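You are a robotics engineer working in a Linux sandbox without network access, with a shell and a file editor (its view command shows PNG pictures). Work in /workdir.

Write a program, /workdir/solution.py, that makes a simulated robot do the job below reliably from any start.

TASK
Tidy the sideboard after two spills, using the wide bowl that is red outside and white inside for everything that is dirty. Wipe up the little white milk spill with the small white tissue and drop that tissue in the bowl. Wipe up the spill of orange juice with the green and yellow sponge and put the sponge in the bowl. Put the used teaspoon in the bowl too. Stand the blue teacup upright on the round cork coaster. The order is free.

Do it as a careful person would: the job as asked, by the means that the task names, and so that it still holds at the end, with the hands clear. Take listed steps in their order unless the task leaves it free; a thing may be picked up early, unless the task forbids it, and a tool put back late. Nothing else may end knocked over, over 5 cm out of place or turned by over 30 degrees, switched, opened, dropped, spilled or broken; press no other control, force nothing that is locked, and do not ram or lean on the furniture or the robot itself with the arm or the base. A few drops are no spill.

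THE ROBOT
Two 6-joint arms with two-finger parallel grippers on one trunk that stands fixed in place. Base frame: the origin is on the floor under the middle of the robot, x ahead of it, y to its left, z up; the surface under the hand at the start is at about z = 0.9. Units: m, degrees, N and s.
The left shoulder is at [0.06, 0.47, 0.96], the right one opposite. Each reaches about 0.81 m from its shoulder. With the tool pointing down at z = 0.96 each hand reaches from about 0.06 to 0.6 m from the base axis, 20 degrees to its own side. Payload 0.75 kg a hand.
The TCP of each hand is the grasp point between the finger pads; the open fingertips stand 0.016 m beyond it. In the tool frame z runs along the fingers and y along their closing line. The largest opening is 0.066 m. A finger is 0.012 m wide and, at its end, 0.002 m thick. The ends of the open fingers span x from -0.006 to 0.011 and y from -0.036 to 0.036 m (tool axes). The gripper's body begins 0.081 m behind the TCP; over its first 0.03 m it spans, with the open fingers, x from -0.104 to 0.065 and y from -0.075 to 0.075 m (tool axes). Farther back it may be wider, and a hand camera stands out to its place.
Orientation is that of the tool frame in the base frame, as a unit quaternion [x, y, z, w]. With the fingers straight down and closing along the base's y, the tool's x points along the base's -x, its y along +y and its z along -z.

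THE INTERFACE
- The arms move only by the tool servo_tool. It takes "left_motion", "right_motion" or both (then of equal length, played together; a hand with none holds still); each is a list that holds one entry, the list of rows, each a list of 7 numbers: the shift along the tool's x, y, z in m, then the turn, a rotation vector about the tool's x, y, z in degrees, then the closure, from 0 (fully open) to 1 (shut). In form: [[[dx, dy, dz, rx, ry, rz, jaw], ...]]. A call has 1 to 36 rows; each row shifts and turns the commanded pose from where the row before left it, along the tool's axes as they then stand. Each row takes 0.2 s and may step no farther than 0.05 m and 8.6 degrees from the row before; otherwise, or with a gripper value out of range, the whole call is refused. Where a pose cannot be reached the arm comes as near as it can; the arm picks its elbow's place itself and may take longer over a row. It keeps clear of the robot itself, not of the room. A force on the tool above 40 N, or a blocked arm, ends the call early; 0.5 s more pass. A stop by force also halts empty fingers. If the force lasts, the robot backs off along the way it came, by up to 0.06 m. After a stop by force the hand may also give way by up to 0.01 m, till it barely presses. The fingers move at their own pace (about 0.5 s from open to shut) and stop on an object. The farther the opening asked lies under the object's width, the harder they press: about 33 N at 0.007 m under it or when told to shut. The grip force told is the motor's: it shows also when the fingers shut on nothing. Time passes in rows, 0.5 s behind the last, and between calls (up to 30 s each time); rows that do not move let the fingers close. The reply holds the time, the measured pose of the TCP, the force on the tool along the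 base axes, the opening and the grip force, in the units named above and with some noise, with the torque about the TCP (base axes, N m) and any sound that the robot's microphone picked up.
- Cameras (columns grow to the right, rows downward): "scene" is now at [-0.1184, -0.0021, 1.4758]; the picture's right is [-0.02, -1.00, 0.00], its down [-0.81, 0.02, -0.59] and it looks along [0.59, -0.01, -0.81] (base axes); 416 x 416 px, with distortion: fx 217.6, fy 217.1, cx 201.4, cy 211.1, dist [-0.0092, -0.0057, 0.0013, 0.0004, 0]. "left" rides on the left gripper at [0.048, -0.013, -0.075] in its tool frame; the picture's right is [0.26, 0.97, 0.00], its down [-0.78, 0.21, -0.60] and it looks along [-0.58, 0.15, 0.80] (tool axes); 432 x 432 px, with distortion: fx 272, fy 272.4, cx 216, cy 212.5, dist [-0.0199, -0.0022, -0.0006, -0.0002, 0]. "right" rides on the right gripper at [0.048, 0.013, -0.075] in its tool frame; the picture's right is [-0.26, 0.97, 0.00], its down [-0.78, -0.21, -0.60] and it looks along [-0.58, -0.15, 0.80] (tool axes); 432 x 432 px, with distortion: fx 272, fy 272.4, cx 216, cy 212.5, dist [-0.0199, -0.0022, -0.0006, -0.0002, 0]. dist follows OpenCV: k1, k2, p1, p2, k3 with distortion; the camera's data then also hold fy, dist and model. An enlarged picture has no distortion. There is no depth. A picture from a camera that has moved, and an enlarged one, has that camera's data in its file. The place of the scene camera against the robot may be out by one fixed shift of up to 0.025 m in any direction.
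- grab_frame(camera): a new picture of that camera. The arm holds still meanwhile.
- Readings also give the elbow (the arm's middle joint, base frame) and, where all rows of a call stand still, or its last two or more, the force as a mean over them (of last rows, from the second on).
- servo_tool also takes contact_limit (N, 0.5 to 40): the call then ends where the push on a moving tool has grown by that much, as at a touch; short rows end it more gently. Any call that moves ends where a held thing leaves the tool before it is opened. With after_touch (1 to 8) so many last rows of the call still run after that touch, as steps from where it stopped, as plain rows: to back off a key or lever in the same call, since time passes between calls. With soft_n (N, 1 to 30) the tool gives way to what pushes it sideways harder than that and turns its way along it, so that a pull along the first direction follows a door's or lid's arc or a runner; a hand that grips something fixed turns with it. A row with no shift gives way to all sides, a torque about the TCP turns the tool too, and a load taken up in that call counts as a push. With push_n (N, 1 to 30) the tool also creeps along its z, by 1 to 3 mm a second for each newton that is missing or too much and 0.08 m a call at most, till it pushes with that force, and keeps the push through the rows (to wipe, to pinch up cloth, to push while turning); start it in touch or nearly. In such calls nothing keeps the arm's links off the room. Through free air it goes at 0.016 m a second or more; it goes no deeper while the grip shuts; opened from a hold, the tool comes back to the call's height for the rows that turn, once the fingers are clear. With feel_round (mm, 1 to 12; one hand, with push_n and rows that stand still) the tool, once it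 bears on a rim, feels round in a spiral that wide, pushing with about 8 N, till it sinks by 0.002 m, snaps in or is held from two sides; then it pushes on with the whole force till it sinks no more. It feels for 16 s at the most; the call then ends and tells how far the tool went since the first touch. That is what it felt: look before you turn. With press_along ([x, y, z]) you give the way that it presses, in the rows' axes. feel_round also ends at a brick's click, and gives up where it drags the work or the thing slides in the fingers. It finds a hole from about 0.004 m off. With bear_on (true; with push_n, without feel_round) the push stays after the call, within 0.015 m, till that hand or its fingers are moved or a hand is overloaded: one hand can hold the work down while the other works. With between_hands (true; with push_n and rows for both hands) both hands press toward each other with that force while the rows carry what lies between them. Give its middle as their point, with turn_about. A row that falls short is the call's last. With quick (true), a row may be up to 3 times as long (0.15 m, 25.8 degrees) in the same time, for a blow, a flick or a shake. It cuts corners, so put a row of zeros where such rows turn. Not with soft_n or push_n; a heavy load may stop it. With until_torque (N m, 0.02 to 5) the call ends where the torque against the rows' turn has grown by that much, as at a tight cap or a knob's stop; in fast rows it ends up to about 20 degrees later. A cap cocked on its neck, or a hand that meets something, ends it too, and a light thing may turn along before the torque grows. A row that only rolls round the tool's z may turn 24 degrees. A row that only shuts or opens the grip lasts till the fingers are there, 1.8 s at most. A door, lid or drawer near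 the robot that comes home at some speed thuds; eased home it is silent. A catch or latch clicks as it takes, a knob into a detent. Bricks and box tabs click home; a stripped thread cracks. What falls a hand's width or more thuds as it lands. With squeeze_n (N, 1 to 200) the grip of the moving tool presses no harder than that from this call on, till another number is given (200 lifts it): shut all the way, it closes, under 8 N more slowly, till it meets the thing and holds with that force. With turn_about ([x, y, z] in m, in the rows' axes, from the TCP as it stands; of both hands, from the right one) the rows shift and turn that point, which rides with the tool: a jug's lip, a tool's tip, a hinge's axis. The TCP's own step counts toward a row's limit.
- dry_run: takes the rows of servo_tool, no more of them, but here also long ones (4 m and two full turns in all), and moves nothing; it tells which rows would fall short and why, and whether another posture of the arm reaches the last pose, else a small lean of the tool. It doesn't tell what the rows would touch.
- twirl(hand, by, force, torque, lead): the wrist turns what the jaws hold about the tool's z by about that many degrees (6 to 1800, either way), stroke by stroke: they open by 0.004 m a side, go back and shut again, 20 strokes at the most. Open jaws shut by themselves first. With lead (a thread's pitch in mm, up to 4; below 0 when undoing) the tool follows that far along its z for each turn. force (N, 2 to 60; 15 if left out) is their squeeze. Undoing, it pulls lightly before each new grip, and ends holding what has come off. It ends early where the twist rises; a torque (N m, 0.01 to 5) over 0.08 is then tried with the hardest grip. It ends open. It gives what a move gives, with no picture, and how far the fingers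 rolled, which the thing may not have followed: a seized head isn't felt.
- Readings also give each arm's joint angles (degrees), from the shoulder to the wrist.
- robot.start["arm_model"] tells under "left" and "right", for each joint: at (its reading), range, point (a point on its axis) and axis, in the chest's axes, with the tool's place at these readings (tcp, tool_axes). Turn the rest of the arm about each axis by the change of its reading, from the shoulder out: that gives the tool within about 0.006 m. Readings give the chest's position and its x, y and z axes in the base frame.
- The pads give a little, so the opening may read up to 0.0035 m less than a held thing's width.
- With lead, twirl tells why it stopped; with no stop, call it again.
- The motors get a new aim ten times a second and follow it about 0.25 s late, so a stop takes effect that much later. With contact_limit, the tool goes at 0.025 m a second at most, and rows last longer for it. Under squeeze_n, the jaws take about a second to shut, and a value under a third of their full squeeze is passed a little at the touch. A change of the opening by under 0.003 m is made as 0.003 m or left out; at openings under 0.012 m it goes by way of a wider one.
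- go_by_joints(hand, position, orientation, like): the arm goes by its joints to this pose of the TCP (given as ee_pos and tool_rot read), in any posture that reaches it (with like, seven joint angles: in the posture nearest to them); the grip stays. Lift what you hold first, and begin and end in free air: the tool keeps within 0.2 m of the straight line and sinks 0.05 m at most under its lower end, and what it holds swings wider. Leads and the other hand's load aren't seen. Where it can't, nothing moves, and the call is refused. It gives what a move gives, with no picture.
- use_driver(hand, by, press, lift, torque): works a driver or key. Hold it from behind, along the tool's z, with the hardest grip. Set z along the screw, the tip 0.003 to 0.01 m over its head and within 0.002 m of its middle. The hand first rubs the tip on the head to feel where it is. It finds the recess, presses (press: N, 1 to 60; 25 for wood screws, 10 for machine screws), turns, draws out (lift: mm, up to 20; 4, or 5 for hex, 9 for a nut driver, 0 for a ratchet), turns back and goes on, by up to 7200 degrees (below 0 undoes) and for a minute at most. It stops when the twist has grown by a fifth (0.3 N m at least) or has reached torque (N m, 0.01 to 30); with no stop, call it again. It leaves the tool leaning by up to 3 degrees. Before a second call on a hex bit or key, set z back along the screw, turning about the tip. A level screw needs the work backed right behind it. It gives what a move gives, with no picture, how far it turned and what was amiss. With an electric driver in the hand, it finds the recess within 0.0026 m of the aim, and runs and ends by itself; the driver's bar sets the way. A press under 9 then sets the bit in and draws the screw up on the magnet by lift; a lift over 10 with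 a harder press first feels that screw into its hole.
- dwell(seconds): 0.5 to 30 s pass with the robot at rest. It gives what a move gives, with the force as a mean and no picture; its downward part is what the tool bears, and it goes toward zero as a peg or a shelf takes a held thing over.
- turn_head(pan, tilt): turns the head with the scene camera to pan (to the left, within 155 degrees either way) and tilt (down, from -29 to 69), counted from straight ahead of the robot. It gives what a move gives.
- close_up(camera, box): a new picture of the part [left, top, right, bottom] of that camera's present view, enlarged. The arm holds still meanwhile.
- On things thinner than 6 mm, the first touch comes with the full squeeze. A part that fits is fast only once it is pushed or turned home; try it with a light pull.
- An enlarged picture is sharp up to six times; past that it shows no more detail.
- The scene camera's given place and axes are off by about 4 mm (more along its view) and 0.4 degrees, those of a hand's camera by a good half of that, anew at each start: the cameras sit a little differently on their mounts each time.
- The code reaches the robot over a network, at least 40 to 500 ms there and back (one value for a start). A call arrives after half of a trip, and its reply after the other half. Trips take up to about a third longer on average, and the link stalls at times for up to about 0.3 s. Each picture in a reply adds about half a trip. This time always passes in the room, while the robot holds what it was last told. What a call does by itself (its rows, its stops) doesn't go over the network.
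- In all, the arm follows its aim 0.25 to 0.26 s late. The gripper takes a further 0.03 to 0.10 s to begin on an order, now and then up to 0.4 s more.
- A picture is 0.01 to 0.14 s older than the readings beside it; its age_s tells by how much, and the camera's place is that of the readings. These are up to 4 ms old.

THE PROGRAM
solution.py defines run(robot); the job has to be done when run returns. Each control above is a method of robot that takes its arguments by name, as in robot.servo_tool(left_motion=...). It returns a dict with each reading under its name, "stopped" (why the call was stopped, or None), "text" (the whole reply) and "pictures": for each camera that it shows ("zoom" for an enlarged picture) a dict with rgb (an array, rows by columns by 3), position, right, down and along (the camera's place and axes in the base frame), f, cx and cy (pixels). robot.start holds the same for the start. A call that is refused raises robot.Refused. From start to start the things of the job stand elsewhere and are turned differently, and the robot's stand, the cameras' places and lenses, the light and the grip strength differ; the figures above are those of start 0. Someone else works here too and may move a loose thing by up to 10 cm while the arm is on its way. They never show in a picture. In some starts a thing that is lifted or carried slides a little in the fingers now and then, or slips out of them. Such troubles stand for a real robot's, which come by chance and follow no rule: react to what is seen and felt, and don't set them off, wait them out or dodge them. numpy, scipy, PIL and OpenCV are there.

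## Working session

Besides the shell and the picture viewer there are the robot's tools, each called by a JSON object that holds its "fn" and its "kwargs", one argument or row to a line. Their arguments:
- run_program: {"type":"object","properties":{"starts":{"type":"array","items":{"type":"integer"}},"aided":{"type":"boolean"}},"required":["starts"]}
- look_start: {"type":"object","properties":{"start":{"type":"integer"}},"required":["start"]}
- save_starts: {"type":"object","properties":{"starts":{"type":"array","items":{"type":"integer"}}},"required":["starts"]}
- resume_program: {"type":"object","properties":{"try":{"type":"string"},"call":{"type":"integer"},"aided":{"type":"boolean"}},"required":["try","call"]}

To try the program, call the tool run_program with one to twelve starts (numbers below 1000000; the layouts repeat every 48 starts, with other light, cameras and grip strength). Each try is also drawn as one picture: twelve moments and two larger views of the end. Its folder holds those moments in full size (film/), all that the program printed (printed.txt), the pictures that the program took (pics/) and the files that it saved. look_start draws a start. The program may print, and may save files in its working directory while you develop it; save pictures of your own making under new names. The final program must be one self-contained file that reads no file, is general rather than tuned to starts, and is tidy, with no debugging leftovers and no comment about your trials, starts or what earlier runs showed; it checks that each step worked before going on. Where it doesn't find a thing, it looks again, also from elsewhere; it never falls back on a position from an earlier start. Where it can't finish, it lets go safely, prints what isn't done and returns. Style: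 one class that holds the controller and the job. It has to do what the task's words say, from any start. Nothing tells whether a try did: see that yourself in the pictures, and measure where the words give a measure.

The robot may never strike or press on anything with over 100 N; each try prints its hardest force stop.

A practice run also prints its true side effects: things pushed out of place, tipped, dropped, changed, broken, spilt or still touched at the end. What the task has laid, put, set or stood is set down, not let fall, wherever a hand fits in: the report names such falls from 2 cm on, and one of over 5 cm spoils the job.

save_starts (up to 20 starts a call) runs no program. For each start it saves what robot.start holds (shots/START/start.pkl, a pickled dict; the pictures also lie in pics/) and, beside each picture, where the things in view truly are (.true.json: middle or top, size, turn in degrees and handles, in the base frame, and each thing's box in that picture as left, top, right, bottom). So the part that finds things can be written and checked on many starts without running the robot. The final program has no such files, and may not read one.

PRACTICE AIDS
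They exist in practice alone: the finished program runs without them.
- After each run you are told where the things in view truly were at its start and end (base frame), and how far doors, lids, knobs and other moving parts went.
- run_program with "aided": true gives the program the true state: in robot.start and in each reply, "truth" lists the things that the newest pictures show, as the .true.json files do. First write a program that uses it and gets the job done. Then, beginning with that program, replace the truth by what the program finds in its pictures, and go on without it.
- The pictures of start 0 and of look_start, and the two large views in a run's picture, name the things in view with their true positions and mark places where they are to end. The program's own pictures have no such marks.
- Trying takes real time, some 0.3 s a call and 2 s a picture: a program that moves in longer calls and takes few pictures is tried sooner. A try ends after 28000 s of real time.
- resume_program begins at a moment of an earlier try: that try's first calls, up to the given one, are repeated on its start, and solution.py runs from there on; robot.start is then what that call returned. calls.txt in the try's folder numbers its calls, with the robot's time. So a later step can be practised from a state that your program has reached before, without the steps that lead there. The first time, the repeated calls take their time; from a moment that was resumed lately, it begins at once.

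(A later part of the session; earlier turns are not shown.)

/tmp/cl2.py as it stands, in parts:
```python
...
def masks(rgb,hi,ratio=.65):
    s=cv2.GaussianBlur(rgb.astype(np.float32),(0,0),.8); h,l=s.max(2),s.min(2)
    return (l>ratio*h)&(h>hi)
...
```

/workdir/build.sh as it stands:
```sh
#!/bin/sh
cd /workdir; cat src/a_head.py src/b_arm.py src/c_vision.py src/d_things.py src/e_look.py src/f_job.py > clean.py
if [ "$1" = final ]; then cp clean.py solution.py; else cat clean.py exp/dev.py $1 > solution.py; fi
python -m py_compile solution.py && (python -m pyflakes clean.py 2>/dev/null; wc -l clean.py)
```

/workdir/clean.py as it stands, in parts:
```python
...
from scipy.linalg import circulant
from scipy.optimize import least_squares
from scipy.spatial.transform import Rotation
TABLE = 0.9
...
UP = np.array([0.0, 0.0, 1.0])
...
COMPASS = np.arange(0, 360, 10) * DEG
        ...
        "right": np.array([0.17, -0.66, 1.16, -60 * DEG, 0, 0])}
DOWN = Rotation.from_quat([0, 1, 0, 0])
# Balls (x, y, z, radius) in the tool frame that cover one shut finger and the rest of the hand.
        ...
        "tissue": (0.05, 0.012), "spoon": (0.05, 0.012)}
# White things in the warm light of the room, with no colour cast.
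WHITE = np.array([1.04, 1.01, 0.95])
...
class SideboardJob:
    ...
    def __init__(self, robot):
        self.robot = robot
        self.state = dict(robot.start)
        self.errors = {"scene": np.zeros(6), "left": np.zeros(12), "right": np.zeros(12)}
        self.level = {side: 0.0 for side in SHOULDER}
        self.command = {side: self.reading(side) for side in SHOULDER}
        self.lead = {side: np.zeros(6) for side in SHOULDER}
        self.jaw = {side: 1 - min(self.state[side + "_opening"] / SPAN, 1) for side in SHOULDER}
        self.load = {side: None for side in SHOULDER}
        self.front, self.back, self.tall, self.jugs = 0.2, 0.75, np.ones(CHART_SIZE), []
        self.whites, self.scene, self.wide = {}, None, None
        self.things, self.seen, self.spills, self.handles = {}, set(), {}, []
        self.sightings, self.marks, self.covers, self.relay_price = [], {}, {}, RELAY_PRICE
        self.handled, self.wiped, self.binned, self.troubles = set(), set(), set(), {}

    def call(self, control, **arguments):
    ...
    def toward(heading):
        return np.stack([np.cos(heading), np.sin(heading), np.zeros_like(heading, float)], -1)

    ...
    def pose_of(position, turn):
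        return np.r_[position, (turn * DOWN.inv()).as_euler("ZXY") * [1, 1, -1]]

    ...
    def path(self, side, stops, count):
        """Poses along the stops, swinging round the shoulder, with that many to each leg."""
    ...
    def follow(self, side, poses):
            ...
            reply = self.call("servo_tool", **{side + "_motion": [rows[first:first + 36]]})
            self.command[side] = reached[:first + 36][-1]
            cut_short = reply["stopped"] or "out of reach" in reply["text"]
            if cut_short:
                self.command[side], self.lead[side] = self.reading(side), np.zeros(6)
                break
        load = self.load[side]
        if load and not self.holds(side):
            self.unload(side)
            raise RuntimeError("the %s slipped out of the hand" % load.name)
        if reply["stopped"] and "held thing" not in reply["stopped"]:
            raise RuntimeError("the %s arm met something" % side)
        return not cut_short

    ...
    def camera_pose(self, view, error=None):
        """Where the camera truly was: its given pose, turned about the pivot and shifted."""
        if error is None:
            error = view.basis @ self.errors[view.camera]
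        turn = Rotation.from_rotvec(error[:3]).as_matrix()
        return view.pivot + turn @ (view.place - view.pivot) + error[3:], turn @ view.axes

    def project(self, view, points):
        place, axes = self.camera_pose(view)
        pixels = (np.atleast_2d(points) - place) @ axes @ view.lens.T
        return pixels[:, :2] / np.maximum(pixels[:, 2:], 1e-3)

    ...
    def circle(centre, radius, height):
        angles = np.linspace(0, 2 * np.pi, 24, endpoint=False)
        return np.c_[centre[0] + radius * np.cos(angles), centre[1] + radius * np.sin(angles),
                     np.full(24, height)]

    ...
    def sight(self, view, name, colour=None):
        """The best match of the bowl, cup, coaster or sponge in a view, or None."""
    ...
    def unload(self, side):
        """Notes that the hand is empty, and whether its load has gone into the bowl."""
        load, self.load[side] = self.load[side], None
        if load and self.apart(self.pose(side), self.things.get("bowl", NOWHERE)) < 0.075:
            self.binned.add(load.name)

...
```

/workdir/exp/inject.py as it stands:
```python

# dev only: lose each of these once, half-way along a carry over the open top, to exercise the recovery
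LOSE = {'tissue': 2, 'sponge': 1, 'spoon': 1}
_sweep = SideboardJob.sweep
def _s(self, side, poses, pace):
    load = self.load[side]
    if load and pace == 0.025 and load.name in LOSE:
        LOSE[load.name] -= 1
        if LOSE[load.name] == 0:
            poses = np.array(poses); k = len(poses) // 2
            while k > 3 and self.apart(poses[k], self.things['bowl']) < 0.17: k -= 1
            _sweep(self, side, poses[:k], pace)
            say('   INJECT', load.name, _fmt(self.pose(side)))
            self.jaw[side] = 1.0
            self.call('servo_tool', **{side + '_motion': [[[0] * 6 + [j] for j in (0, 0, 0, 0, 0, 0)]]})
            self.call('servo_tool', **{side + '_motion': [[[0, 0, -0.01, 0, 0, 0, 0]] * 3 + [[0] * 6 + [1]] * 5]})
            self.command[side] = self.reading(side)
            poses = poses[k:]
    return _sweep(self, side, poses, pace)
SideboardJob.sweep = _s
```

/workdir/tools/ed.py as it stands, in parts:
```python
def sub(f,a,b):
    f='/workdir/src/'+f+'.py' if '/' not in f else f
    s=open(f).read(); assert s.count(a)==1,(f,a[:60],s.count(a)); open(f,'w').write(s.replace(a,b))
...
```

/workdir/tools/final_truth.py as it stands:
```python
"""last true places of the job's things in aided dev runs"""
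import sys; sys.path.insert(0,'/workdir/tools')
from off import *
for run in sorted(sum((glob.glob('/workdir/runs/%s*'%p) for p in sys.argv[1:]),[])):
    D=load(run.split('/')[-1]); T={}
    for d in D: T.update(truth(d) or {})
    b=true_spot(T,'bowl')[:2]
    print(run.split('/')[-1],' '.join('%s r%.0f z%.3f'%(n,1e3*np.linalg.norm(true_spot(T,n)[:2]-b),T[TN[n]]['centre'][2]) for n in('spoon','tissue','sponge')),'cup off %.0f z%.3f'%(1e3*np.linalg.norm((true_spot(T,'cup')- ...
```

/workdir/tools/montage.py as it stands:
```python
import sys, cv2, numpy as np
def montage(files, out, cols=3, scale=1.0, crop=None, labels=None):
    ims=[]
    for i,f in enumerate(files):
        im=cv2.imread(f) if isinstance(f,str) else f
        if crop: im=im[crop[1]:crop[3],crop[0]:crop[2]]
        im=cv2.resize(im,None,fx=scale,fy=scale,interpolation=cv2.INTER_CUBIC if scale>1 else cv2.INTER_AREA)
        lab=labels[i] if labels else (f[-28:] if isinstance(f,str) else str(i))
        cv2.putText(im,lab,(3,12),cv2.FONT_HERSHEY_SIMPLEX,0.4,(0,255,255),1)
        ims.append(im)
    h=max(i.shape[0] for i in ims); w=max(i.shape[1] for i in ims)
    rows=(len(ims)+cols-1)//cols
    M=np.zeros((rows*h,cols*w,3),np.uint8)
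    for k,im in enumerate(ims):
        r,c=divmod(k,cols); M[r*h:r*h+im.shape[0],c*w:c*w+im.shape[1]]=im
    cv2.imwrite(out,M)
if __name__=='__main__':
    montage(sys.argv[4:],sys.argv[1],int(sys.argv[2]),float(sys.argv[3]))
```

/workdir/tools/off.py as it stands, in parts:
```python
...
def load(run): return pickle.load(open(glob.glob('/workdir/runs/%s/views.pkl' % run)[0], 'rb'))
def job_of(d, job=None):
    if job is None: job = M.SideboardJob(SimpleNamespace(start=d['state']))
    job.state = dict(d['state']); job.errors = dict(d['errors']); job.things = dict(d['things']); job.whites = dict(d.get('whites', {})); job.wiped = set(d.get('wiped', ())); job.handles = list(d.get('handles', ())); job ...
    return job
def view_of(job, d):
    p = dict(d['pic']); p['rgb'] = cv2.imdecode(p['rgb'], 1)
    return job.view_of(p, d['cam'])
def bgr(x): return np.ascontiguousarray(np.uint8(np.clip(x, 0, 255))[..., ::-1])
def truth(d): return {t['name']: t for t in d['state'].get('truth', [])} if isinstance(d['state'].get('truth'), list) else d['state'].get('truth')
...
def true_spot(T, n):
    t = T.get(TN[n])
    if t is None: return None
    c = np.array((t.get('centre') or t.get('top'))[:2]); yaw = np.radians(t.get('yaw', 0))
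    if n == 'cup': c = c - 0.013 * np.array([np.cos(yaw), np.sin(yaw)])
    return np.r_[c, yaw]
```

```bash
cd /workdir && sed -i "s/LOSE = .*/LOSE = {'tissue': 2, 'sponge': 3}/; s/            poses = poses\[k:\]/            poses = poses[k:k + 1].repeat(2, 0)/" exp/inject.py && ./build.sh exp/inject.py
```

```text
1550 clean.py
```

{"fn": "run_program", "kwargs": {
  "starts": [961,965,990,998],
  "aided": true
}}

```text
start 961: the program ran to its end; ended at 611 s after 436 calls; force stops 0; side effects: none; picture: runs/050_start961/film.png
truly, at the start (base frame, m): small tissue middle [0.459, -0.083, 0.905], its own corners [[0.398, -0.063, 0.9], [0.44, -0.151, 0.9], [0.525, -0.113, 0.906], [0.479, -0.017, 0.9]], 92% lying open; noodle bowl middle [0.42, 0.09, 0.942], turned -90.0 degrees; teaspoon middle [0.573, 0.368, 0.907], turned -53.0 degrees; sponge middle [0.349, 0.259, 0.916]; teacup middle [0.399, -0.237, 0.931], turned -31.0 degrees; coaster top [0.661, 0.221, 0.906], turned -70.0 degrees; purple towel middle [0.628, -0.568, 1.111], its own corners [[0.639, -0.306, 0.903], [0.53, -0.881, 0.906], [0.739, -0.922, 1.101], [0.751, -0.26, 1.101]], 24% lying open; spare vacuum jug middle [0.645, -0.405, 1.067], turned 107.0 degrees; spare vacuum jug middle [0.645, -0.58, 1.067], turned 107.0 degrees; spare vacuum jug middle [0.644, -0.755, 1.055], turned 107.0 degrees
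truly, at the end (base frame, m): small tissue middle [0.405, 0.07, 0.913], its own corners [[0.406, 0.06, 0.913], [0.416, 0.076, 0.918], [0.376, 0.091, 0.925], [0.409, 0.057, 0.921]], 10% lying open; noodle bowl middle [0.42, 0.09, 0.942], turned -90.0 degrees; teaspoon middle [0.391, 0.107, 0.949], turned -28.0 degrees; sponge middle [0.428, 0.094, 0.96]; teacup middle [0.664, 0.232, 0.937], turned 48.0 degrees; water jug lid middle [0.602, 0.62, 1.226], turned to -0.0 degrees (shut 0.0, open 80.0); water jug middle [0.582, 0.624, 1.058], turned -11.0 degrees
truly, parts that move: water jug lid turns from 0 (shut) to 80 (open) degrees: -0 at the start, -0 to -0 on the way, -0 at the end; jug end drawer slides from 0 (shut) to 268 (open) mm: 0 at the start, 0 to 0 on the way, 0 at the end; centre drawer slides from 0 (shut) to 268 (open) mm: 0 at the start, 0 to 0 on the way, 0 at the end

start 965: the program ran to its end; ended at 703 s after 410 calls; force stops 0; side effects: none; picture: runs/050_start965/film.png
truly, at the start (base frame, m): small tissue middle [0.409, -0.283, 0.905], its own corners [[0.348, -0.263, 0.9], [0.39, -0.351, 0.9], [0.475, -0.313, 0.906], [0.429, -0.217, 0.9]], 92% lying open; noodle bowl middle [0.313, -0.104, 0.942], turned -1.0 degrees; teaspoon middle [0.484, 0.173, 0.907], turned -111.0 degrees; sponge middle [0.298, 0.049, 0.916]; teacup middle [0.287, -0.317, 0.931], turned -97.0 degrees; coaster top [0.579, -0.056, 0.906], turned 98.0 degrees; water jug lid middle [0.552, 0.42, 1.226], turned to -0.0 degrees (shut 0.0, open 80.0); water jug middle [0.532, 0.424, 1.058], turned -11.0 degrees; coaster middle [0.579, -0.056, 0.903], turned 98.0 degrees; centre drawer middle [0.404, -0.289, 0.748], slid to 0.0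 (shut 0.0, open 0.268)
truly, at the end (base frame, m): small tissue middle [0.285, -0.093, 0.92], its own corners [[0.277, -0.086, 0.921], [0.274, -0.103, 0.918], [0.297, -0.095, 0.91], [0.294, -0.078, 0.922]], 12% lying open; noodle bowl middle [0.313, -0.104, 0.942], turned 0.0 degrees; teaspoon middle [0.33, -0.134, 0.949], turned 146.0 degrees; sponge middle [0.316, -0.109, 0.955]; teacup middle [0.579, -0.065, 0.937], turned -58.0 degrees; purple towel middle [0.578, -0.768, 1.111], its own corners [[0.589, -0.506, 0.903], [0.48, -1.081, 0.906], [0.689, -1.122, 1.101], [0.701, -0.46, 1.101]], 24% lying open
truly, parts that move: water jug lid turns from 0 (shut) to 80 (open) degrees: -0 at the start, -0 to -0 on the way, -0 at the end; centre drawer slides from 0 (shut) to 268 (open) mm: 0 at the start, 0 to 0 on the way, 0 at the end; jug end drawer slides from 0 (shut) to 268 (open) mm: 0 at the start, 0 to 0 on the way, 0 at the end

start 990: the program ran to its end; ended at 1125 s after 636 calls; force stops 0; side effects: cup tipped; picture: runs/050_start990/film.png
truly, at the start (base frame, m): small tissue middle [0.409, -0.083, 0.905], its own corners [[0.348, -0.063, 0.9], [0.39, -0.151, 0.9], [0.475, -0.113, 0.906], [0.429, -0.017, 0.9]], 92% lying open; noodle bowl middle [0.37, 0.09, 0.942], turned -90.0 degrees; teaspoon middle [0.576, 0.283, 0.907], turned 18.0 degrees; sponge middle [0.301, 0.242, 0.916]; teacup middle [0.358, -0.234, 0.931], turned -34.0 degrees; coaster top [0.566, 0.088, 0.906], turned 111.0 degrees; purple towel middle [0.578, -0.568, 1.111], its own corners [[0.589, -0.306, 0.903], [0.48, -0.881, 0.906], [0.689, -0.922, 1.101], [0.701, -0.26, 1.101]], 24% lying open; spare vacuum jug middle [0.595, -0.405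, 1.067], turned 107.0 degrees; spare vacuum jug middle [0.595, -0.58, 1.067], turned 107.0 degrees; coaster middle [0.566, 0.088, 0.903], turned 111.0 degrees; spare vacuum jug middle [0.594, -0.755, 1.055], turned 107.0 degrees
truly, at the end (base frame, m): noodle bowl middle [0.37, 0.09, 0.942], turned -90.0 degrees; teaspoon middle [0.375, 0.154, 0.96], turned -80.0 degrees; sponge middle [0.377, 0.095, 0.948]; teacup middle [0.34, -0.114, 0.929], turned -12.0 degrees; coaster top [0.566, 0.088, 0.906], turned 111.0 degrees; water jug lid middle [0.552, 0.62, 1.226], turned to -0.0 degrees (shut 0.0, open 80.0); water jug middle [0.532, 0.624, 1.058], turned -11.0 degrees; purple towel middle [0.578, -0.568, 1.111], its own corners [[0.589, -0.306, 0.903], [0.48, -0.881, 0.906], [0.689, -0.922, 1.101], [0.701, -0.26, 1.101]], 24% lying open; spare vacuum jug middle [0.595, -0.58, 1.067], turned 107.0 degrees; spare vacuum jug middle [0.594, -0.755, 1.055], turned 107.0 degrees
truly, parts that move: water jug lid turns from 0 (shut) to 80 (open) degrees: -0 at the start, -0 to -0 on the way, -0 at the end; jug end drawer slides from 0 (shut) to 268 (open) mm: 0 at the start, 0 to 0 on the way, 0 at the end; centre drawer slides from 0 (shut) to 268 (open) mm: 0 at the start, 0 to 0 on the way, 0 at the end; towel end drawer slides from 0 (shut) to 268 (open) mm: 0 at the start, 0 to 0 on the way, 0 at the end
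Not done: the cup is not in its place, as the cup was not found.

start 998: the program ran to its end; ended at 633 s after 457 calls; force stops 0; side effects: none; picture: runs/050_start998/film.png
truly, at the start (base frame, m): small tissue middle [0.409, -0.183, 0.905], its own corners [[0.348, -0.163, 0.9], [0.39, -0.251, 0.9], [0.475, -0.213, 0.906], [0.429, -0.117, 0.9]], 92% lying open; noodle bowl middle [0.37, -0.01, 0.942], turned -90.0 degrees; teaspoon middle [0.469, 0.171, 0.907], turned 95.0 degrees; sponge middle [0.295, 0.171, 0.916]; teacup middle [0.386, -0.316, 0.931], turned -88.0 degrees; coaster top [0.597, 0.098, 0.906], turned 63.0 degrees; coaster middle [0.597, 0.098, 0.903], turned 63.0 degrees
truly, at the end (base frame, m): small tissue middle [0.334, -0.008, 0.923], its own corners [[0.324, 0.0, 0.929], [0.332, -0.009, 0.918], [0.35, -0.002, 0.913], [0.337, 0.0, 0.914]], 9% lying open; noodle bowl middle [0.37, -0.01, 0.942], turned -90.0 degrees; teaspoon middle [0.404, -0.03, 0.952], turned 147.0 degrees; sponge middle [0.371, -0.014, 0.952]; teacup middle [0.605, 0.097, 0.937], turned -35.0 degrees; purple towel middle [0.577, -0.668, 1.111], its own corners [[0.589, -0.406, 0.903], [0.48, -0.981, 0.906], [0.689, -1.022, 1.101], [0.701, -0.36, 1.101]], 24% lying open; water jug lid middle [0.552, 0.52, 1.226], turned to -0.0 degrees (shut 0.0, open 80.0); water jug middle [0.533, 0.523, 1.058], turned -11.0 degrees; spare vacuum jug middle [0.595, -0.68, 1.067], turned 107.0 degrees
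truly, parts that move: water jug lid turns from 0 (shut) to 80 (open) degrees: -0 at the start, -0 to -0 on the way, -0 at the end; jug end drawer slides from 0 (shut) to 268 (open) mm: 0 at the start, 0 to 0 on the way, 0 at the end; centre drawer slides from 0 (shut) to 268 (open) mm: 0 at the start, 0 to 0 on the way, 0 at the end
```

```bash
cd /workdir; python tools/final_truth.py 050; grep -E 'INJECT|!!|stop:' runs/050*/log.txt | cut -c6-150 | awk '!s[substr($0,1,16) substr($0,36)]++'; n=$(grep -n 'reach_for cup' runs/050_start990/log.txt | head -1 | cut -d: -f1); sed -n "$((n-6)),$((n+26))p" runs/050_start990/log.txt | cut -c1-200
```

```text
050_start961 spoon r34 z0.949 tissue r25 z0.913 sponge r9 z0.960 cup off 6 z0.937
050_start965 spoon r34 z0.949 tissue r30 z0.920 sponge r6 z0.955 cup off 7 z0.937
050_start990 spoon r64 z0.960 tissue r18 z0.916 sponge r9 z0.948 cup off 311 z0.929
050_start998 spoon r39 z0.952 tissue r36 z0.923 sponge r4 z0.952 cup off 8 z0.937
050_start961/log.txt:   INJECT tissue [0.505 -0.155 1.032 h71 r-24 l33]
050_start961/log.txt: 207.8 #155 !! travel: RuntimeError('the tissue slipped out of the hand')
050_start961/log.txt:   INJECT sponge [0.405 0.303 1.116 h-74 r-1 l-1]
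050_start961/log.txt: 426.8 #304 !! travel: RuntimeError('the sponge slipped out of the hand')
050_start965/log.txt:   INJECT tissue [0.495 -0.312 0.965 h30 r1 l5]
050_start965/log.txt: 266.5 #158 !! travel: RuntimeError('the tissue slipped out of the hand')
050_start965/log.txt:   INJECT sponge [0.351 0.167 1.107 h25 r-5 l-22]
050_start965/log.txt: 538.8 #311 !! travel: RuntimeError('the sponge slipped out of the hand')
050_start990/log.txt:   INJECT tissue [0.483 -0.132 0.995 h40 r-0 l31]
050_start990/log.txt: 215.7 #154 !! travel: RuntimeError('the tissue slipped out of the hand')
050_start990/log.txt:   INJECT sponge [0.470 0.258 1.115 h-172 r15 l-14]
050_start990/log.txt: 446.2 #302 !! travel: RuntimeError('the sponge slipped out of the hand')
050_start990/log.txt:   stop: stopped in row 6 (right hand): the held thing left the tool; the commanded pose is now the measured one | ['stopped
050_start990/log.txt: 569.6 #390 !! travel: RuntimeError('the cup slipped out of the hand')
050_start990/log.txt: 642.7 #422 !! reach_for: RuntimeError('the cup was not found')
050_start998/log.txt:   INJECT tissue [0.432 -0.195 1.095 h7 r8 l13]
050_start998/log.txt: 208.7 #157 !! travel: RuntimeError('the tissue slipped out of the hand')
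050_start998/log.txt:   INJECT sponge [0.423 0.187 1.115 h111 r1 l-29]
050_start998/log.txt: 429.9 #309 !! travel: RuntimeError('the sponge slipped out of the hand')
 535.9 #369 overview  ->  
 543.5 #370 travel right [0.361 -0.266 1.060 h20 r8 l0] ->  @[0.353 -0.271 1.070 h20 r9 l1] g0.0658 F[-10.  -7.  -6.]
 543.5 #373 survey  -> bowl[0.372 0.088] coaster[0.567 0.084] cup[ 0.347 -0.228] sponge[0.393 0.092 0.075] H[-28. 152.] 
 545.9 #375 compare right -> scene [ 0.3  0.6 -0.4  0.7 -5.9  2. ] arm [-0.2  0.  -0.2 -0.7  1.8 -0.3] n35
 549.9 #376 travel right [0.323 -0.199 1.000 h40 r-8 l0] (cup) ->  @[0.319 -0.201 1.016 h40 r-8 l2] g0.0398 F[1. 2. 7.]
 551.1 #378 in_place  -> True cup
 551.1 #378 reach_for cup  -> {side=right grip=(right, -1, 0.000) opening=0.040 pose=[0.323 -0.199 0.950 h40 r-8 l0] relay=[ 0.312 -0.12   0.9  ] costs=(0.081, 0.152, 8.609, 7.053, 22)} cpu4.1
 554.5 #380 line right [0.323 -0.199 0.962 h40 r-8 l0] 0.010 ->  @[0.325 -0.196 0.976 h40 r-8 l-0] g0.0398 F[3. 3. 5.]
 559.9 #386 descend right [0.323 -0.199 0.950 h40 r-8 l0] ->  @[0.323 -0.199 0.949 h40 r-8 l0] g0.0398 F[2. 1. 7.]
 565.7 #389 lift right 0.050 ->  @[0.321 -0.200 0.996 h40 r-8 l-3] g0.0025 F[ -1.   1. -11.]
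 565.7 #389 take right cup 25 arr(2, 4) ->  @[0.321 -0.200 0.996 h40 r-8 l-3] g0.0025 F[ -1.   1. -11.]
   stop: stopped in row 6 (right hand): the held thing left the tool; the commanded pose is now the measured one | ['stopped in row 6 (right hand): the held thing left the tool; the commanded pose is 
 569.6 #390 !! travel: RuntimeError('the cup slipped out of the hand')
 573.6 #392 lift right 0.090 ->  @[0.281 -0.106 1.107 h49 r-8 l1] g0.0400 F[ -8. -17. -13.]
 573.6 #392 let_go right 0.040 ->  @[0.281 -0.106 1.107 h49 r-8 l1] g0.0400 F[ -8. -17. -13.]
 573.6 #392 recover  -> 
 579.2 #393 travel right [0.170 -0.660 1.160 h-60 r0 l0] ->  @[0.170 -0.661 1.154 h-60 r1 l-1] g0.0400 F[ -4.   7. -10.]
 579.2 #396 survey  -> bowl[0.372 0.087] coaster[0.567 0.084] sponge[0.393 0.092 0.076] H[-36.] 
 579.2 #396 overview  ->  
 586.9 #397 travel left [0.394 0.145 1.068 h-44 r0 l27] ->  @[0.389 0.149 1.078 h-44 r1 l28] g0.0660 F[-11.  10.  -6.]
 590.4 #400 travel left [0.413 0.235 1.126 h-34 r0 l9] ->  @[0.411 0.236 1.136 h-33 r0 l10] g0.0660 F[-15.   9. -13.]
 597.0 #403 travel left [0.170 0.660 1.160 h60 r0 l0] ->  @[0.165 0.661 1.156 h60 r-2 l-0] g0.0660 F[ -4.  -8. -11.]
 602.1 #404 travel right [0.389 -0.251 1.099 h34 r0 l18] ->  @[0.385 -0.256 1.101 h34 r0 l18] g0.0660 F[-10.  -7.  -9.]
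 608.7 #407 travel right [0.170 -0.660 1.160 h-60 r0 l0] ->  @[0.169 -0.663 1.151 h-60 r1 l-1] g0.0660 F[ -3.   8. -12.]
 612.9 #408 travel left [0.396 0.351 1.126 h-19 r0 l9] ->  @[0.390 0.358 1.132 h-19 r-1 l10] g0.0660 F[-11.   6.  -9.]
 618.9 #411 travel left [0.170 0.660 1.160 h60 r0 l0] ->  @[0.167 0.662 1.155 h60 r-2 l-0] g0.0660 F[ -4.  -8. -11.]
 622.7 #412 travel right [0.346 -0.369 1.068 h19 r0 l27] ->  @[0.346 -0.369 1.068 h19 r1 l26] g0.0660 F[9. 2. 7.]
 627.9 #415 travel right [0.170 -0.660 1.160 h-60 r0 l0] ->  @[0.172 -0.660 1.152 h-60 r1 l-1] g0.0660 F[ -4.   7. -11.]
 631.9 #416 travel left [0.238 0.363 1.147 h-31 r0 l0] ->  @[0.237 0.365 1.152 h-31 r0 l1] g0.0660 F[ 9. -4. 11.]
 637.5 #419 travel left [0.170 0.660 1.160 h60 r0 l0] ->  @[0.165 0.663 1.157 h60 r-2 l-0] g0.0660 F[ -3.  -8. -12.]
 641.5 #420 travel right [0.238 -0.363 1.147 h31 r0 l0] ->  @[0.239 -0.364 1.147 h31 r1 l0] g0.0660 F[8. 3. 9.]
 642.7 #422 !! reach_for: RuntimeError('the cup was not found')
 642.7 #422 recover  -> 
```

```bash
cd /workdir && python - <<'EOF'
import sys; sys.path.insert(0,'/workdir/tools')
from off import *
ims=[]
for r,n in (('050_start990',396),('046_start95',355),('036_start206',297)):
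    D=load(r); d=[d for d in D if d['n']>=n and d['cam']=='scene'][0]; job=job_of(d); v=view_of(job,d); t=truth(d)['teacup']; u=job.project(v,t['centre'])[0].astype(int)
    ims.append(cv2.resize(bgr(v.rgb[max(u[1]-110,0):u[1]+110,u[0]-110:u[0]+110]),(400,400))); print(r,d['n'],t)
cv2.imwrite('/tmp/c.png',np.hstack(ims))
EOF
grep -B3 -A2 slipped runs/036_start206/log.txt | cut -c1-160; grep -E '^(38[7-9]|39[01]) ' runs/050_start990/moves.txt; grep -E '^(29[0-3]) ' runs/036_start206/moves.txt
```

```text
050_start990 396 {'name': 'teacup', 'centre': [0.34, -0.114, 0.929], 'size': [0.112, 0.086, 0.062], 'yaw': -12.0, 'tilt': 58, 'foot_top_z': [0.855, 1.003], 'handles': [[0.389, -0.116, 0.907]]}
046_start95 355 {'name': 'teacup', 'centre': [0.415, 0.092, 0.98], 'size': [0.112, 0.086, 0.062], 'yaw': 98.0, 'tilt': 38, 'foot_top_z': [0.918, 1.041], 'handles': [[0.409, 0.138, 0.955]]}
036_start206 298 {'name': 'teacup', 'centre': [0.302, -0.144, 0.931], 'size': [0.112, 0.086, 0.062], 'yaw': -168.0, 'tilt': 0, 'foot_top_z': [0.9, 0.962], 'handles': [[0.251, -0.155, 0.94]]}
 440.0 #291 lift right 0.050 ->  @[0.348 -0.238 0.985 h50 r9 l-3] g0.0022 F[ -1.  -0. -11.]
 440.0 #291 take right cup 25 arr(2, 4) ->  @[0.348 -0.238 0.985 h50 r9 l-3] g0.0022 F[ -1.  -0. -11.]
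   stop: stopped in row 6 (right hand): the held thing left the tool; the commanded pose is now the measured one | ['stopped in row 6 (right hand): the held thi
 444.3 #292 !! travel: RuntimeError('the cup slipped out of the hand')
 448.4 #294 lift right 0.090 ->  @[0.337 -0.137 1.076 h58 r8 l-5] g0.0400 F[ -1.  -2. -10.]
 448.4 #294 let_go right 0.040 ->  @[0.337 -0.137 1.076 h58 r8 l-5] g0.0400 F[ -1.  -2. -10.]
387 562.4 r rows 4 [0.324 -0.199 0.946 h40 r-8 l0] lead [  1.  -2. -15.  -1.   2.  -0.] F [-2. -2.  1.] g0.0025
388 564.0 r rows 4 [0.323 -0.199 0.945 h40 r-8 l-0] lead [  1.  -2. -15.  -1.   2.  -0.] F [-2. -2.  1.] g0.0025
389 565.7 r rows 5 [0.321 -0.200 0.996 h40 r-8 l-3] lead [ 1. -2.  5. -1.  2. -0.] F [ -1.   1. -11.] g0.0025
390 569.6 r rows 6 [0.284 -0.104 1.011 h49 r-9 l1] lead [0. 0. 0. 0. 0. 0.] F [-1. -1. -2.] g0.0000
391 571.3 r rows 4 [0.284 -0.104 1.011 h49 r-9 l1] lead [0. 0. 0. 0. 0. 0.] F [2. 4. 2.] g0.0400
290 438.2 r rows 4 [0.350 -0.236 0.947 h50 r8 l-0] lead [-1. -0. -3.  0.  1. -0.] F [-4. -4. -1.] g0.0022
291 440.0 r rows 5 [0.348 -0.238 0.985 h50 r9 l-3] lead [-1. -0.  5.  0.  1. -0.] F [ -1.  -0. -11.] g0.0022
292 444.3 r rows 17 [0.348 -0.124 0.995 h58 r8 l-3] lead [0. 0. 0. 0. 0. 0.] F [5. 5. 4.] g0.0000
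293 446.0 r rows 4 [0.348 -0.124 0.995 h58 r8 l-3] lead [0. 0. 0. 0. 0. 0.] F [5. 4. 3.] g0.0400
```

View /tmp/c.png

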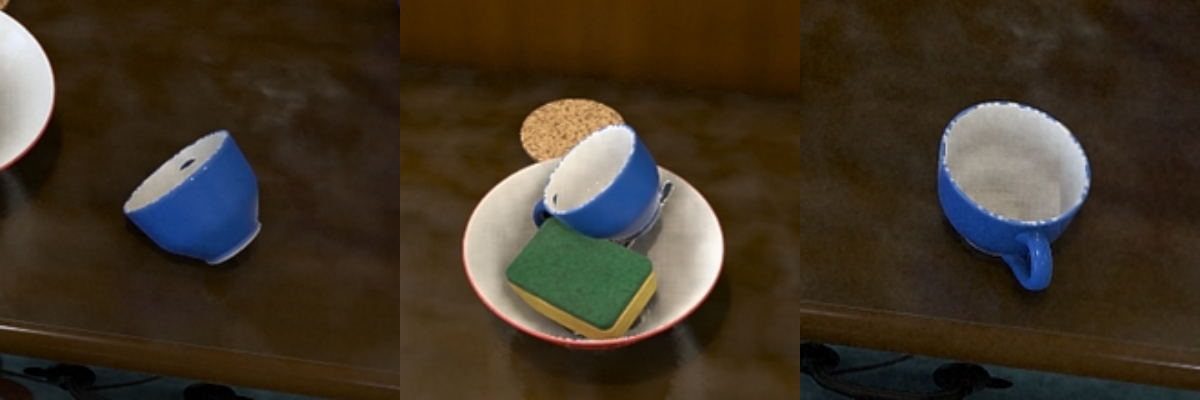

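```bash
cd /workdir && cp -r src /tmp/src_v9 && cat tools/ed.py && cat > /tmp/prof.py <<'EOF'
import sys; sys.path.insert(0,'/workdir/tools')
from off import *
from scipy import ndimage
# outer radius of the upright cup by height: largest ring whose camera-facing half is all blue, over hand views
res={}
for r in ('047_start960','047_start967','048_start976','048_start987','047_start973'):
    D=load(r); E=D[-1]['errors']
    for d in D:
        T=truth(d)
        if d['cam']=='scene' or 'teacup' not in T or d['n']>66: continue
        job=job_of(d); job.errors=E; v=view_of(job,d); c=true_spot(T,'cup')
        s=job.sight(v,'cup')
        if not s: continue
        eye=job.camera_pose(v)[0]; b=np.arctan2(*(eye[:2]-s.spot[:2])[::-1]); el=np.degrees(np.arctan2(eye[2]-.93,np.linalg.norm(eye[:2]-s.spot[:2])))
        res[r,d['n']]=(job,v,s.spot,el)
print([(k,round(x[3])) for k,x in res.items()])
k=sorted(res,key=lambda k:res[k][3])[:3]; ims=[]
for kk in k:
    job,v,c,el=res[kk]; u=job.project(v,[*c[:2],.93])[0].astype(int); S=4
    im=cv2.resize(bgr(v.rgb),None,fx=S,fy=S,interpolation=cv2.INTER_CUBIC)
    for h,rr in ((.062,.0435),(.045,.0425),(.03,.039),(.018,.033),(.008,.025)):
        p=(job.project(v,job.circle(c,rr,.9+h))+.5)*S-.5; cv2.polylines(im,[p.astype(np.int32)],True,(0,255,255),1)
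    im=cv2.copyMakeBorder(im,200,200,200,200,0); ims.append(im[u[1]*S:u[1]*S+400,u[0]*S:u[0]*S+400])
cv2.imwrite('/tmp/c.png',np.hstack(ims))
EOF
python /tmp/prof.py
```

```text
def sub(f,a,b):
    f='/workdir/src/'+f+'.py' if '/' not in f else f
    s=open(f).read(); assert s.count(a)==1,(f,a[:60],s.count(a)); open(f,'w').write(s.replace(a,b))
def method(f,name,text):
    """replace a whole method (with its decorator) by text"""
    import re
    f='/workdir/src/'+f+'.py'; s=open(f).read()
    m=re.search(r'(    @staticmethod\n)?    def %s\(.*?(?=\n(?:    @staticmethod\n)?    def |\n    # -----|\n\ndef run|\Z)'%name,s,re.S); assert m,name
    open(f,'w').write(s[:m.start()]+text.lstrip('\n')+s[m.end()+(0 if text else 1):])
[(('047_start960', 26), 28), (('047_start960', 45), 59), (('047_start960', 57), 59), (('047_start967', 26), 29), (('047_start967', 45), 60), (('047_start967', 57), 59), (('048_start976', 26), 28), (('048_start976', 45), 61), (('048_start976', 57), 59), (('048_start987', 26), 28), (('048_start987', 45), 58), (('048_start987', 57), 60), (('047_start973', 45), 62), (('047_start973', 57), 60)]
```

View /tmp/c.png

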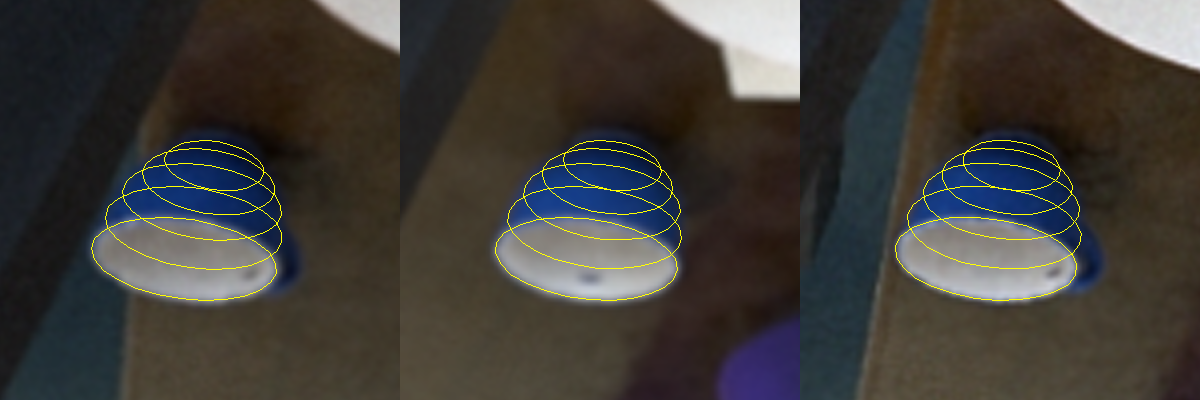

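```bash
cd /workdir && python -c "import scipy; print(scipy.__version__)" && python - <<'EOF'
import sys; sys.path.insert(0,'tools')
from ed import *
sub('a_head','from scipy.optimize import least_squares','from scipy.optimize import differential_evolution, least_squares')
sub('a_head','''# White things in the warm''','''# The cup's blue wall from foot to rim: the height and the radius.
CUP_WALL = np.array([[0.002, 0.023], [0.008, 0.025], [0.018, 0.033], [0.03, 0.039], [0.045, 0.042], [0.062, 0.0435]])
# White things in the warm''')
sub('a_head','DOWN = Rotation.from_quat([0, 1, 0, 0])','DOWN, UPRIGHT = Rotation.from_quat([0, 1, 0, 0]), Rotation.identity()')
sub('a_head','''        self.handled, self.wiped, self.binned, self.troubles = set(), set(), set(), {}
''','''        self.handled, self.fallen, self.wiped, self.binned, self.troubles = set(), set(), set(), set(), {}
''')
sub('b_arm','''        return np.r_[position, (turn * DOWN.inv()).as_euler("ZXY") * [1, 1, -1]]''',
'''        return np.concatenate([position, (turn * DOWN.inv()).as_euler("ZXY") * [1, 1, -1]], -1)''')
sub('b_arm','''            self.unload(side)
            raise RuntimeError("the %s slipped''','''            self.unload(side)
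            self.fallen.add(load.name)
            raise RuntimeError("the %s slipped''')
s=open('src/d_things.py').read()
s+='''
    def cup_match(self, views, guesses):
        """How well the cup's blue wall and pale opening fit the views, for each guess of its middle and its tilt."""
        heights, around = np.linspace(0.004, 0.058, 8), self.toward(COMPASS[::2])
        radii = np.interp(heights, *CUP_WALL.T)
        rings = np.c_[np.r_[radii, 0.015, 0.035], np.r_[heights, 0.062, 0.062] - 0.031]
        facets = rings[:, :1] * np.r_[np.c_[np.ones(8), -np.gradient(radii, heights)], [[0, 2.5]] * 2]
        turns = Rotation.from_rotvec(np.c_[guesses[:, 3:], np.zeros(len(guesses))]).as_matrix()
        points, normals = (np.einsum("nij,rkj->nrki", turns, part[:, :1, None] * around + part[:, 1:, None] * UP)
                           for part in (rings, facets))
        points += guesses[:, None, None, :3]
        match = 0
        for view in views:
            rays = self.camera_pose(view)[0] - points
            facing = np.maximum((rays * normals).sum(3), 0) / np.linalg.norm(rays, axis=3)
            pixels = self.project(view, points.reshape(-1, 3)).T[::-1].reshape(2, *facing.shape)
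            blue, grey, sponge, hidden = (ndimage.map_coordinates(mask.view(np.uint8), pixels, float, order=1) for mask
                                          in (*map(view.masks.get, ("blue", "grey", "sponge")), view.hidden))
            fits = np.concatenate([2 * blue[:, :8], grey[:, 8:]], 1) - 1
            match += (facing * fits * (1 - np.maximum(sponge, hidden))).sum((1, 2))
        return match

    def fit_cup(self, views, place):
        """The foot and the turn of a cup that lies anyhow near this place."""
        bounds = [*np.add.outer(place, [-0.07, 0.07]), (TABLE + 0.025, TABLE + 0.13), (-2.4, 2.4), (-2.4, 2.4)]
        best = differential_evolution(lambda guesses: -self.cup_match(views, guesses.T), bounds, popsize=40, tol=0.003,
                                      maxiter=120, seed=0, polish=False, updating="deferred", vectorized=True).x
        turn = Rotation.from_rotvec([*best[3:], 0])
        return best[:3] - turn.apply(0.031 * UP), turn
'''
open('src/d_things.py','w').write(s)
EOF
./build.sh; cat > /tmp/t.py <<'EOF'
import sys,time; sys.path.insert(0,'/workdir/tools')
from off import *
def overlay(job,v,foot,turn,S=2,W=150):
    u=job.project(v,foot+turn.apply([0,0,.031]))[0]; S=2.5 if v.camera!='scene' else 1.6
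    im=cv2.resize(bgr(v.rgb),None,fx=S,fy=S,interpolation=cv2.INTER_CUBIC)
    for h,rr in M.CUP_WALL[[0,3,5]]:
        p=(job.project(v,foot+turn.apply(job.circle([0,0],rr,h)))+.5)*S-.5; cv2.polylines(im,[p.astype(np.int32)],True,(0,255,255),1)
    return cv2.getRectSubPix(im,(2*W,2*W),tuple(map(float,u*S)))
if __name__=='__main__':
  rows=[]
  for r,n in (('050_start990',396),('046_start95',355)):
    D=load(r); job=None; V=[]
    for d in [d for d in D if n<=d['n']<n+27]:
        job=job_of(d,job); V.append(view_of(job,d))
    t=truth([d for d in D if d['n']==n][0])['teacup']; c=np.array(t['centre'])
    def inside(v):
        u=job.project(v,c)[0]; return v.camera=='scene' or ((u>40)&(u<390)).all() and not v.hidden[int(u[1]),int(u[0])]
    V=[v for v in V if inside(v)][:4]; t0=time.process_time()
    for VV in (V[:1],V):
        foot,turn=job.fit_cup(VV,c[:2]+.015); print(r,len(VV),foot+turn.apply([0,0,.031]),np.degrees(turn.as_rotvec()),np.degrees(turn.magnitude()).round(),t['centre'],t['tilt'],'%.1fs'%(time.process_time()-t0))
    rows.append(np.hstack([overlay(job,v,foot,turn) for v in V]+[np.zeros((300,300,3),np.uint8)]*(4-len(V))))
  cv2.imwrite('/tmp/c.png',np.vstack(rows))
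EOF
python /tmp/t.py; cp /tmp/t.py tools/tipped.py
```

```text
1.16.1
1582 clean.py
050_start990 1 [ 0.354 -0.099  0.925] [127.844  50.655   0.   ] 138.0 [0.34, -0.114, 0.929] 58 0.8s
050_start990 1 [ 0.354 -0.099  0.925] [127.844  50.655   0.   ] 138.0 [0.34, -0.114, 0.929] 58 1.7s
046_start95 1 [0.482 0.096 0.925] [-36.724  -0.805   0.   ] 37.0 [0.415, 0.092, 0.98] 38 1.1s
046_start95 3 [0.424 0.087 0.984] [-36.932  -2.915   0.   ] 37.0 [0.415, 0.092, 0.98] 38 2.9s
```

View /tmp/c.png

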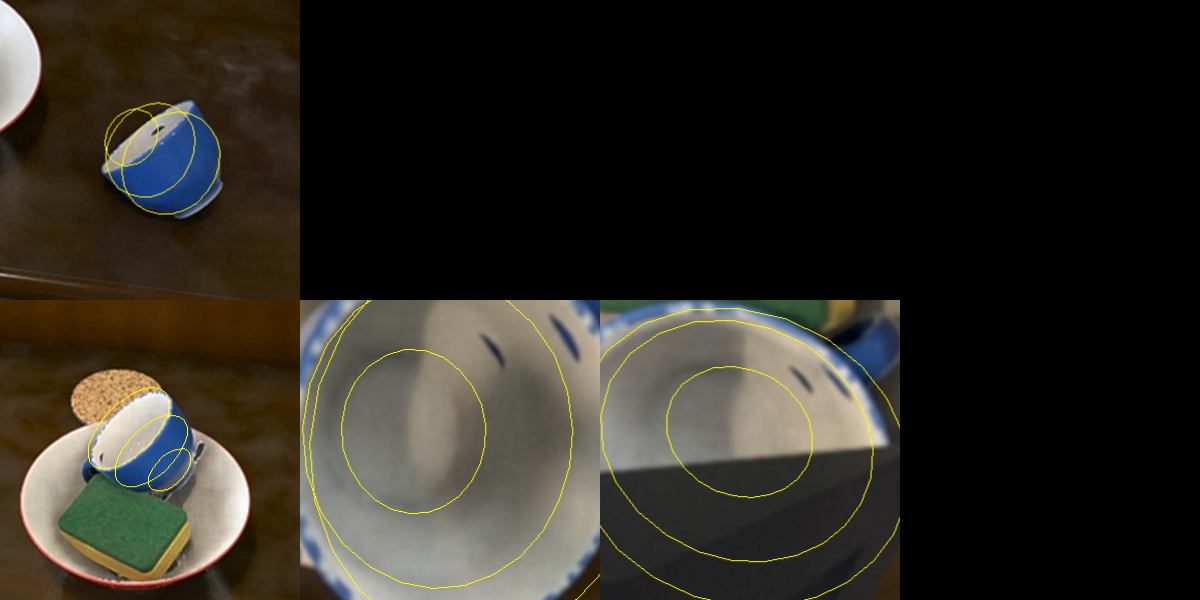

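```bash
cd /workdir; ls; wc -l src/*; diff -r /tmp/src_v9 src
```

```text
__pycache__
build.sh
clean.py
exp
pics
runs
shots
solution.py
src
start0
tools
view
  106 src/a_head.py
  320 src/b_arm.py
  257 src/c_vision.py
  182 src/d_things.py
  189 src/e_look.py
  528 src/f_job.py
 1582 total
diff -r /tmp/src_v9/a_head.py src/a_head.py
18c18
< from scipy.optimize import least_squares
---
> from scipy.optimize import differential_evolution, least_squares
32c32
< DOWN = Rotation.from_quat([0, 1, 0, 0])
---
> DOWN, UPRIGHT = Rotation.from_quat([0, 1, 0, 0]), Rotation.identity()
48a49,50
> # The cup's blue wall from foot to rim: the height and the radius.
> CUP_WALL = np.array([[0.002, 0.023], [0.008, 0.025], [0.018, 0.033], [0.03, 0.039], [0.045, 0.042], [0.062, 0.0435]])
98c100
<         self.handled, self.wiped, self.binned, self.troubles = set(), set(), set(), {}
---
>         self.handled, self.fallen, self.wiped, self.binned, self.troubles = set(), set(), set(), set(), {}
diff -r /tmp/src_v9/b_arm.py src/b_arm.py
34c34
<         return np.r_[position, (turn * DOWN.inv()).as_euler("ZXY") * [1, 1, -1]]
---
>         return np.concatenate([position, (turn * DOWN.inv()).as_euler("ZXY") * [1, 1, -1]], -1)
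216a217
>             self.fallen.add(load.name)
diff -r /tmp/src_v9/d_things.py src/d_things.py
153a154,182
> 
>     def cup_match(self, views, guesses):
>         """How well the cup's blue wall and pale opening fit the views, for each guess of its middle and its tilt."""
>         heights, around = np.linspace(0.004, 0.058, 8), self.toward(COMPASS[::2])
>         radii = np.interp(heights, *CUP_WALL.T)
>         rings = np.c_[np.r_[radii, 0.015, 0.035], np.r_[heights, 0.062, 0.062] - 0.031]
>         facets = rings[:, :1] * np.r_[np.c_[np.ones(8), -np.gradient(radii, heights)], [[0, 2.5]] * 2]
>         turns = Rotation.from_rotvec(np.c_[guesses[:, 3:], np.zeros(len(guesses))]).as_matrix()
>         points, normals = (np.einsum("nij,rkj->nrki", turns, part[:, :1, None] * around + part[:, 1:, None] * UP)
>                            for part in (rings, facets))
>         points += guesses[:, None, None, :3]
>         match = 0
>         for view in views:
>             rays = self.camera_pose(view)[0] - points
>             facing = np.maximum((rays * normals).sum(3), 0) / np.linalg.norm(rays, axis=3)
>             pixels = self.project(view, points.reshape(-1, 3)).T[::-1].reshape(2, *facing.shape)
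>             blue, grey, sponge, hidden = (ndimage.map_coordinates(mask.view(np.uint8), pixels, float, order=1) for mask
>                                           in (*map(view.masks.get, ("blue", "grey", "sponge")), view.hidden))
>             fits = np.concatenate([2 * blue[:, :8], grey[:, 8:]], 1) - 1
>             match += (facing * fits * (1 - np.maximum(sponge, hidden))).sum((1, 2))
>         return match
> 
>     def fit_cup(self, views, place):
>         """The foot and the turn of a cup that lies anyhow near this place."""
>         bounds = [*np.add.outer(place, [-0.07, 0.07]), (TABLE + 0.025, TABLE + 0.13), (-2.4, 2.4), (-2.4, 2.4)]
>         best = differential_evolution(lambda guesses: -self.cup_match(views, guesses.T), bounds, popsize=40, tol=0.003,
>                                       maxiter=120, seed=0, polish=False, updating="deferred", vectorized=True).x
>         turn = Rotation.from_rotvec([*best[3:], 0])
>         return best[:3] - turn.apply(0.031 * UP), turn
```

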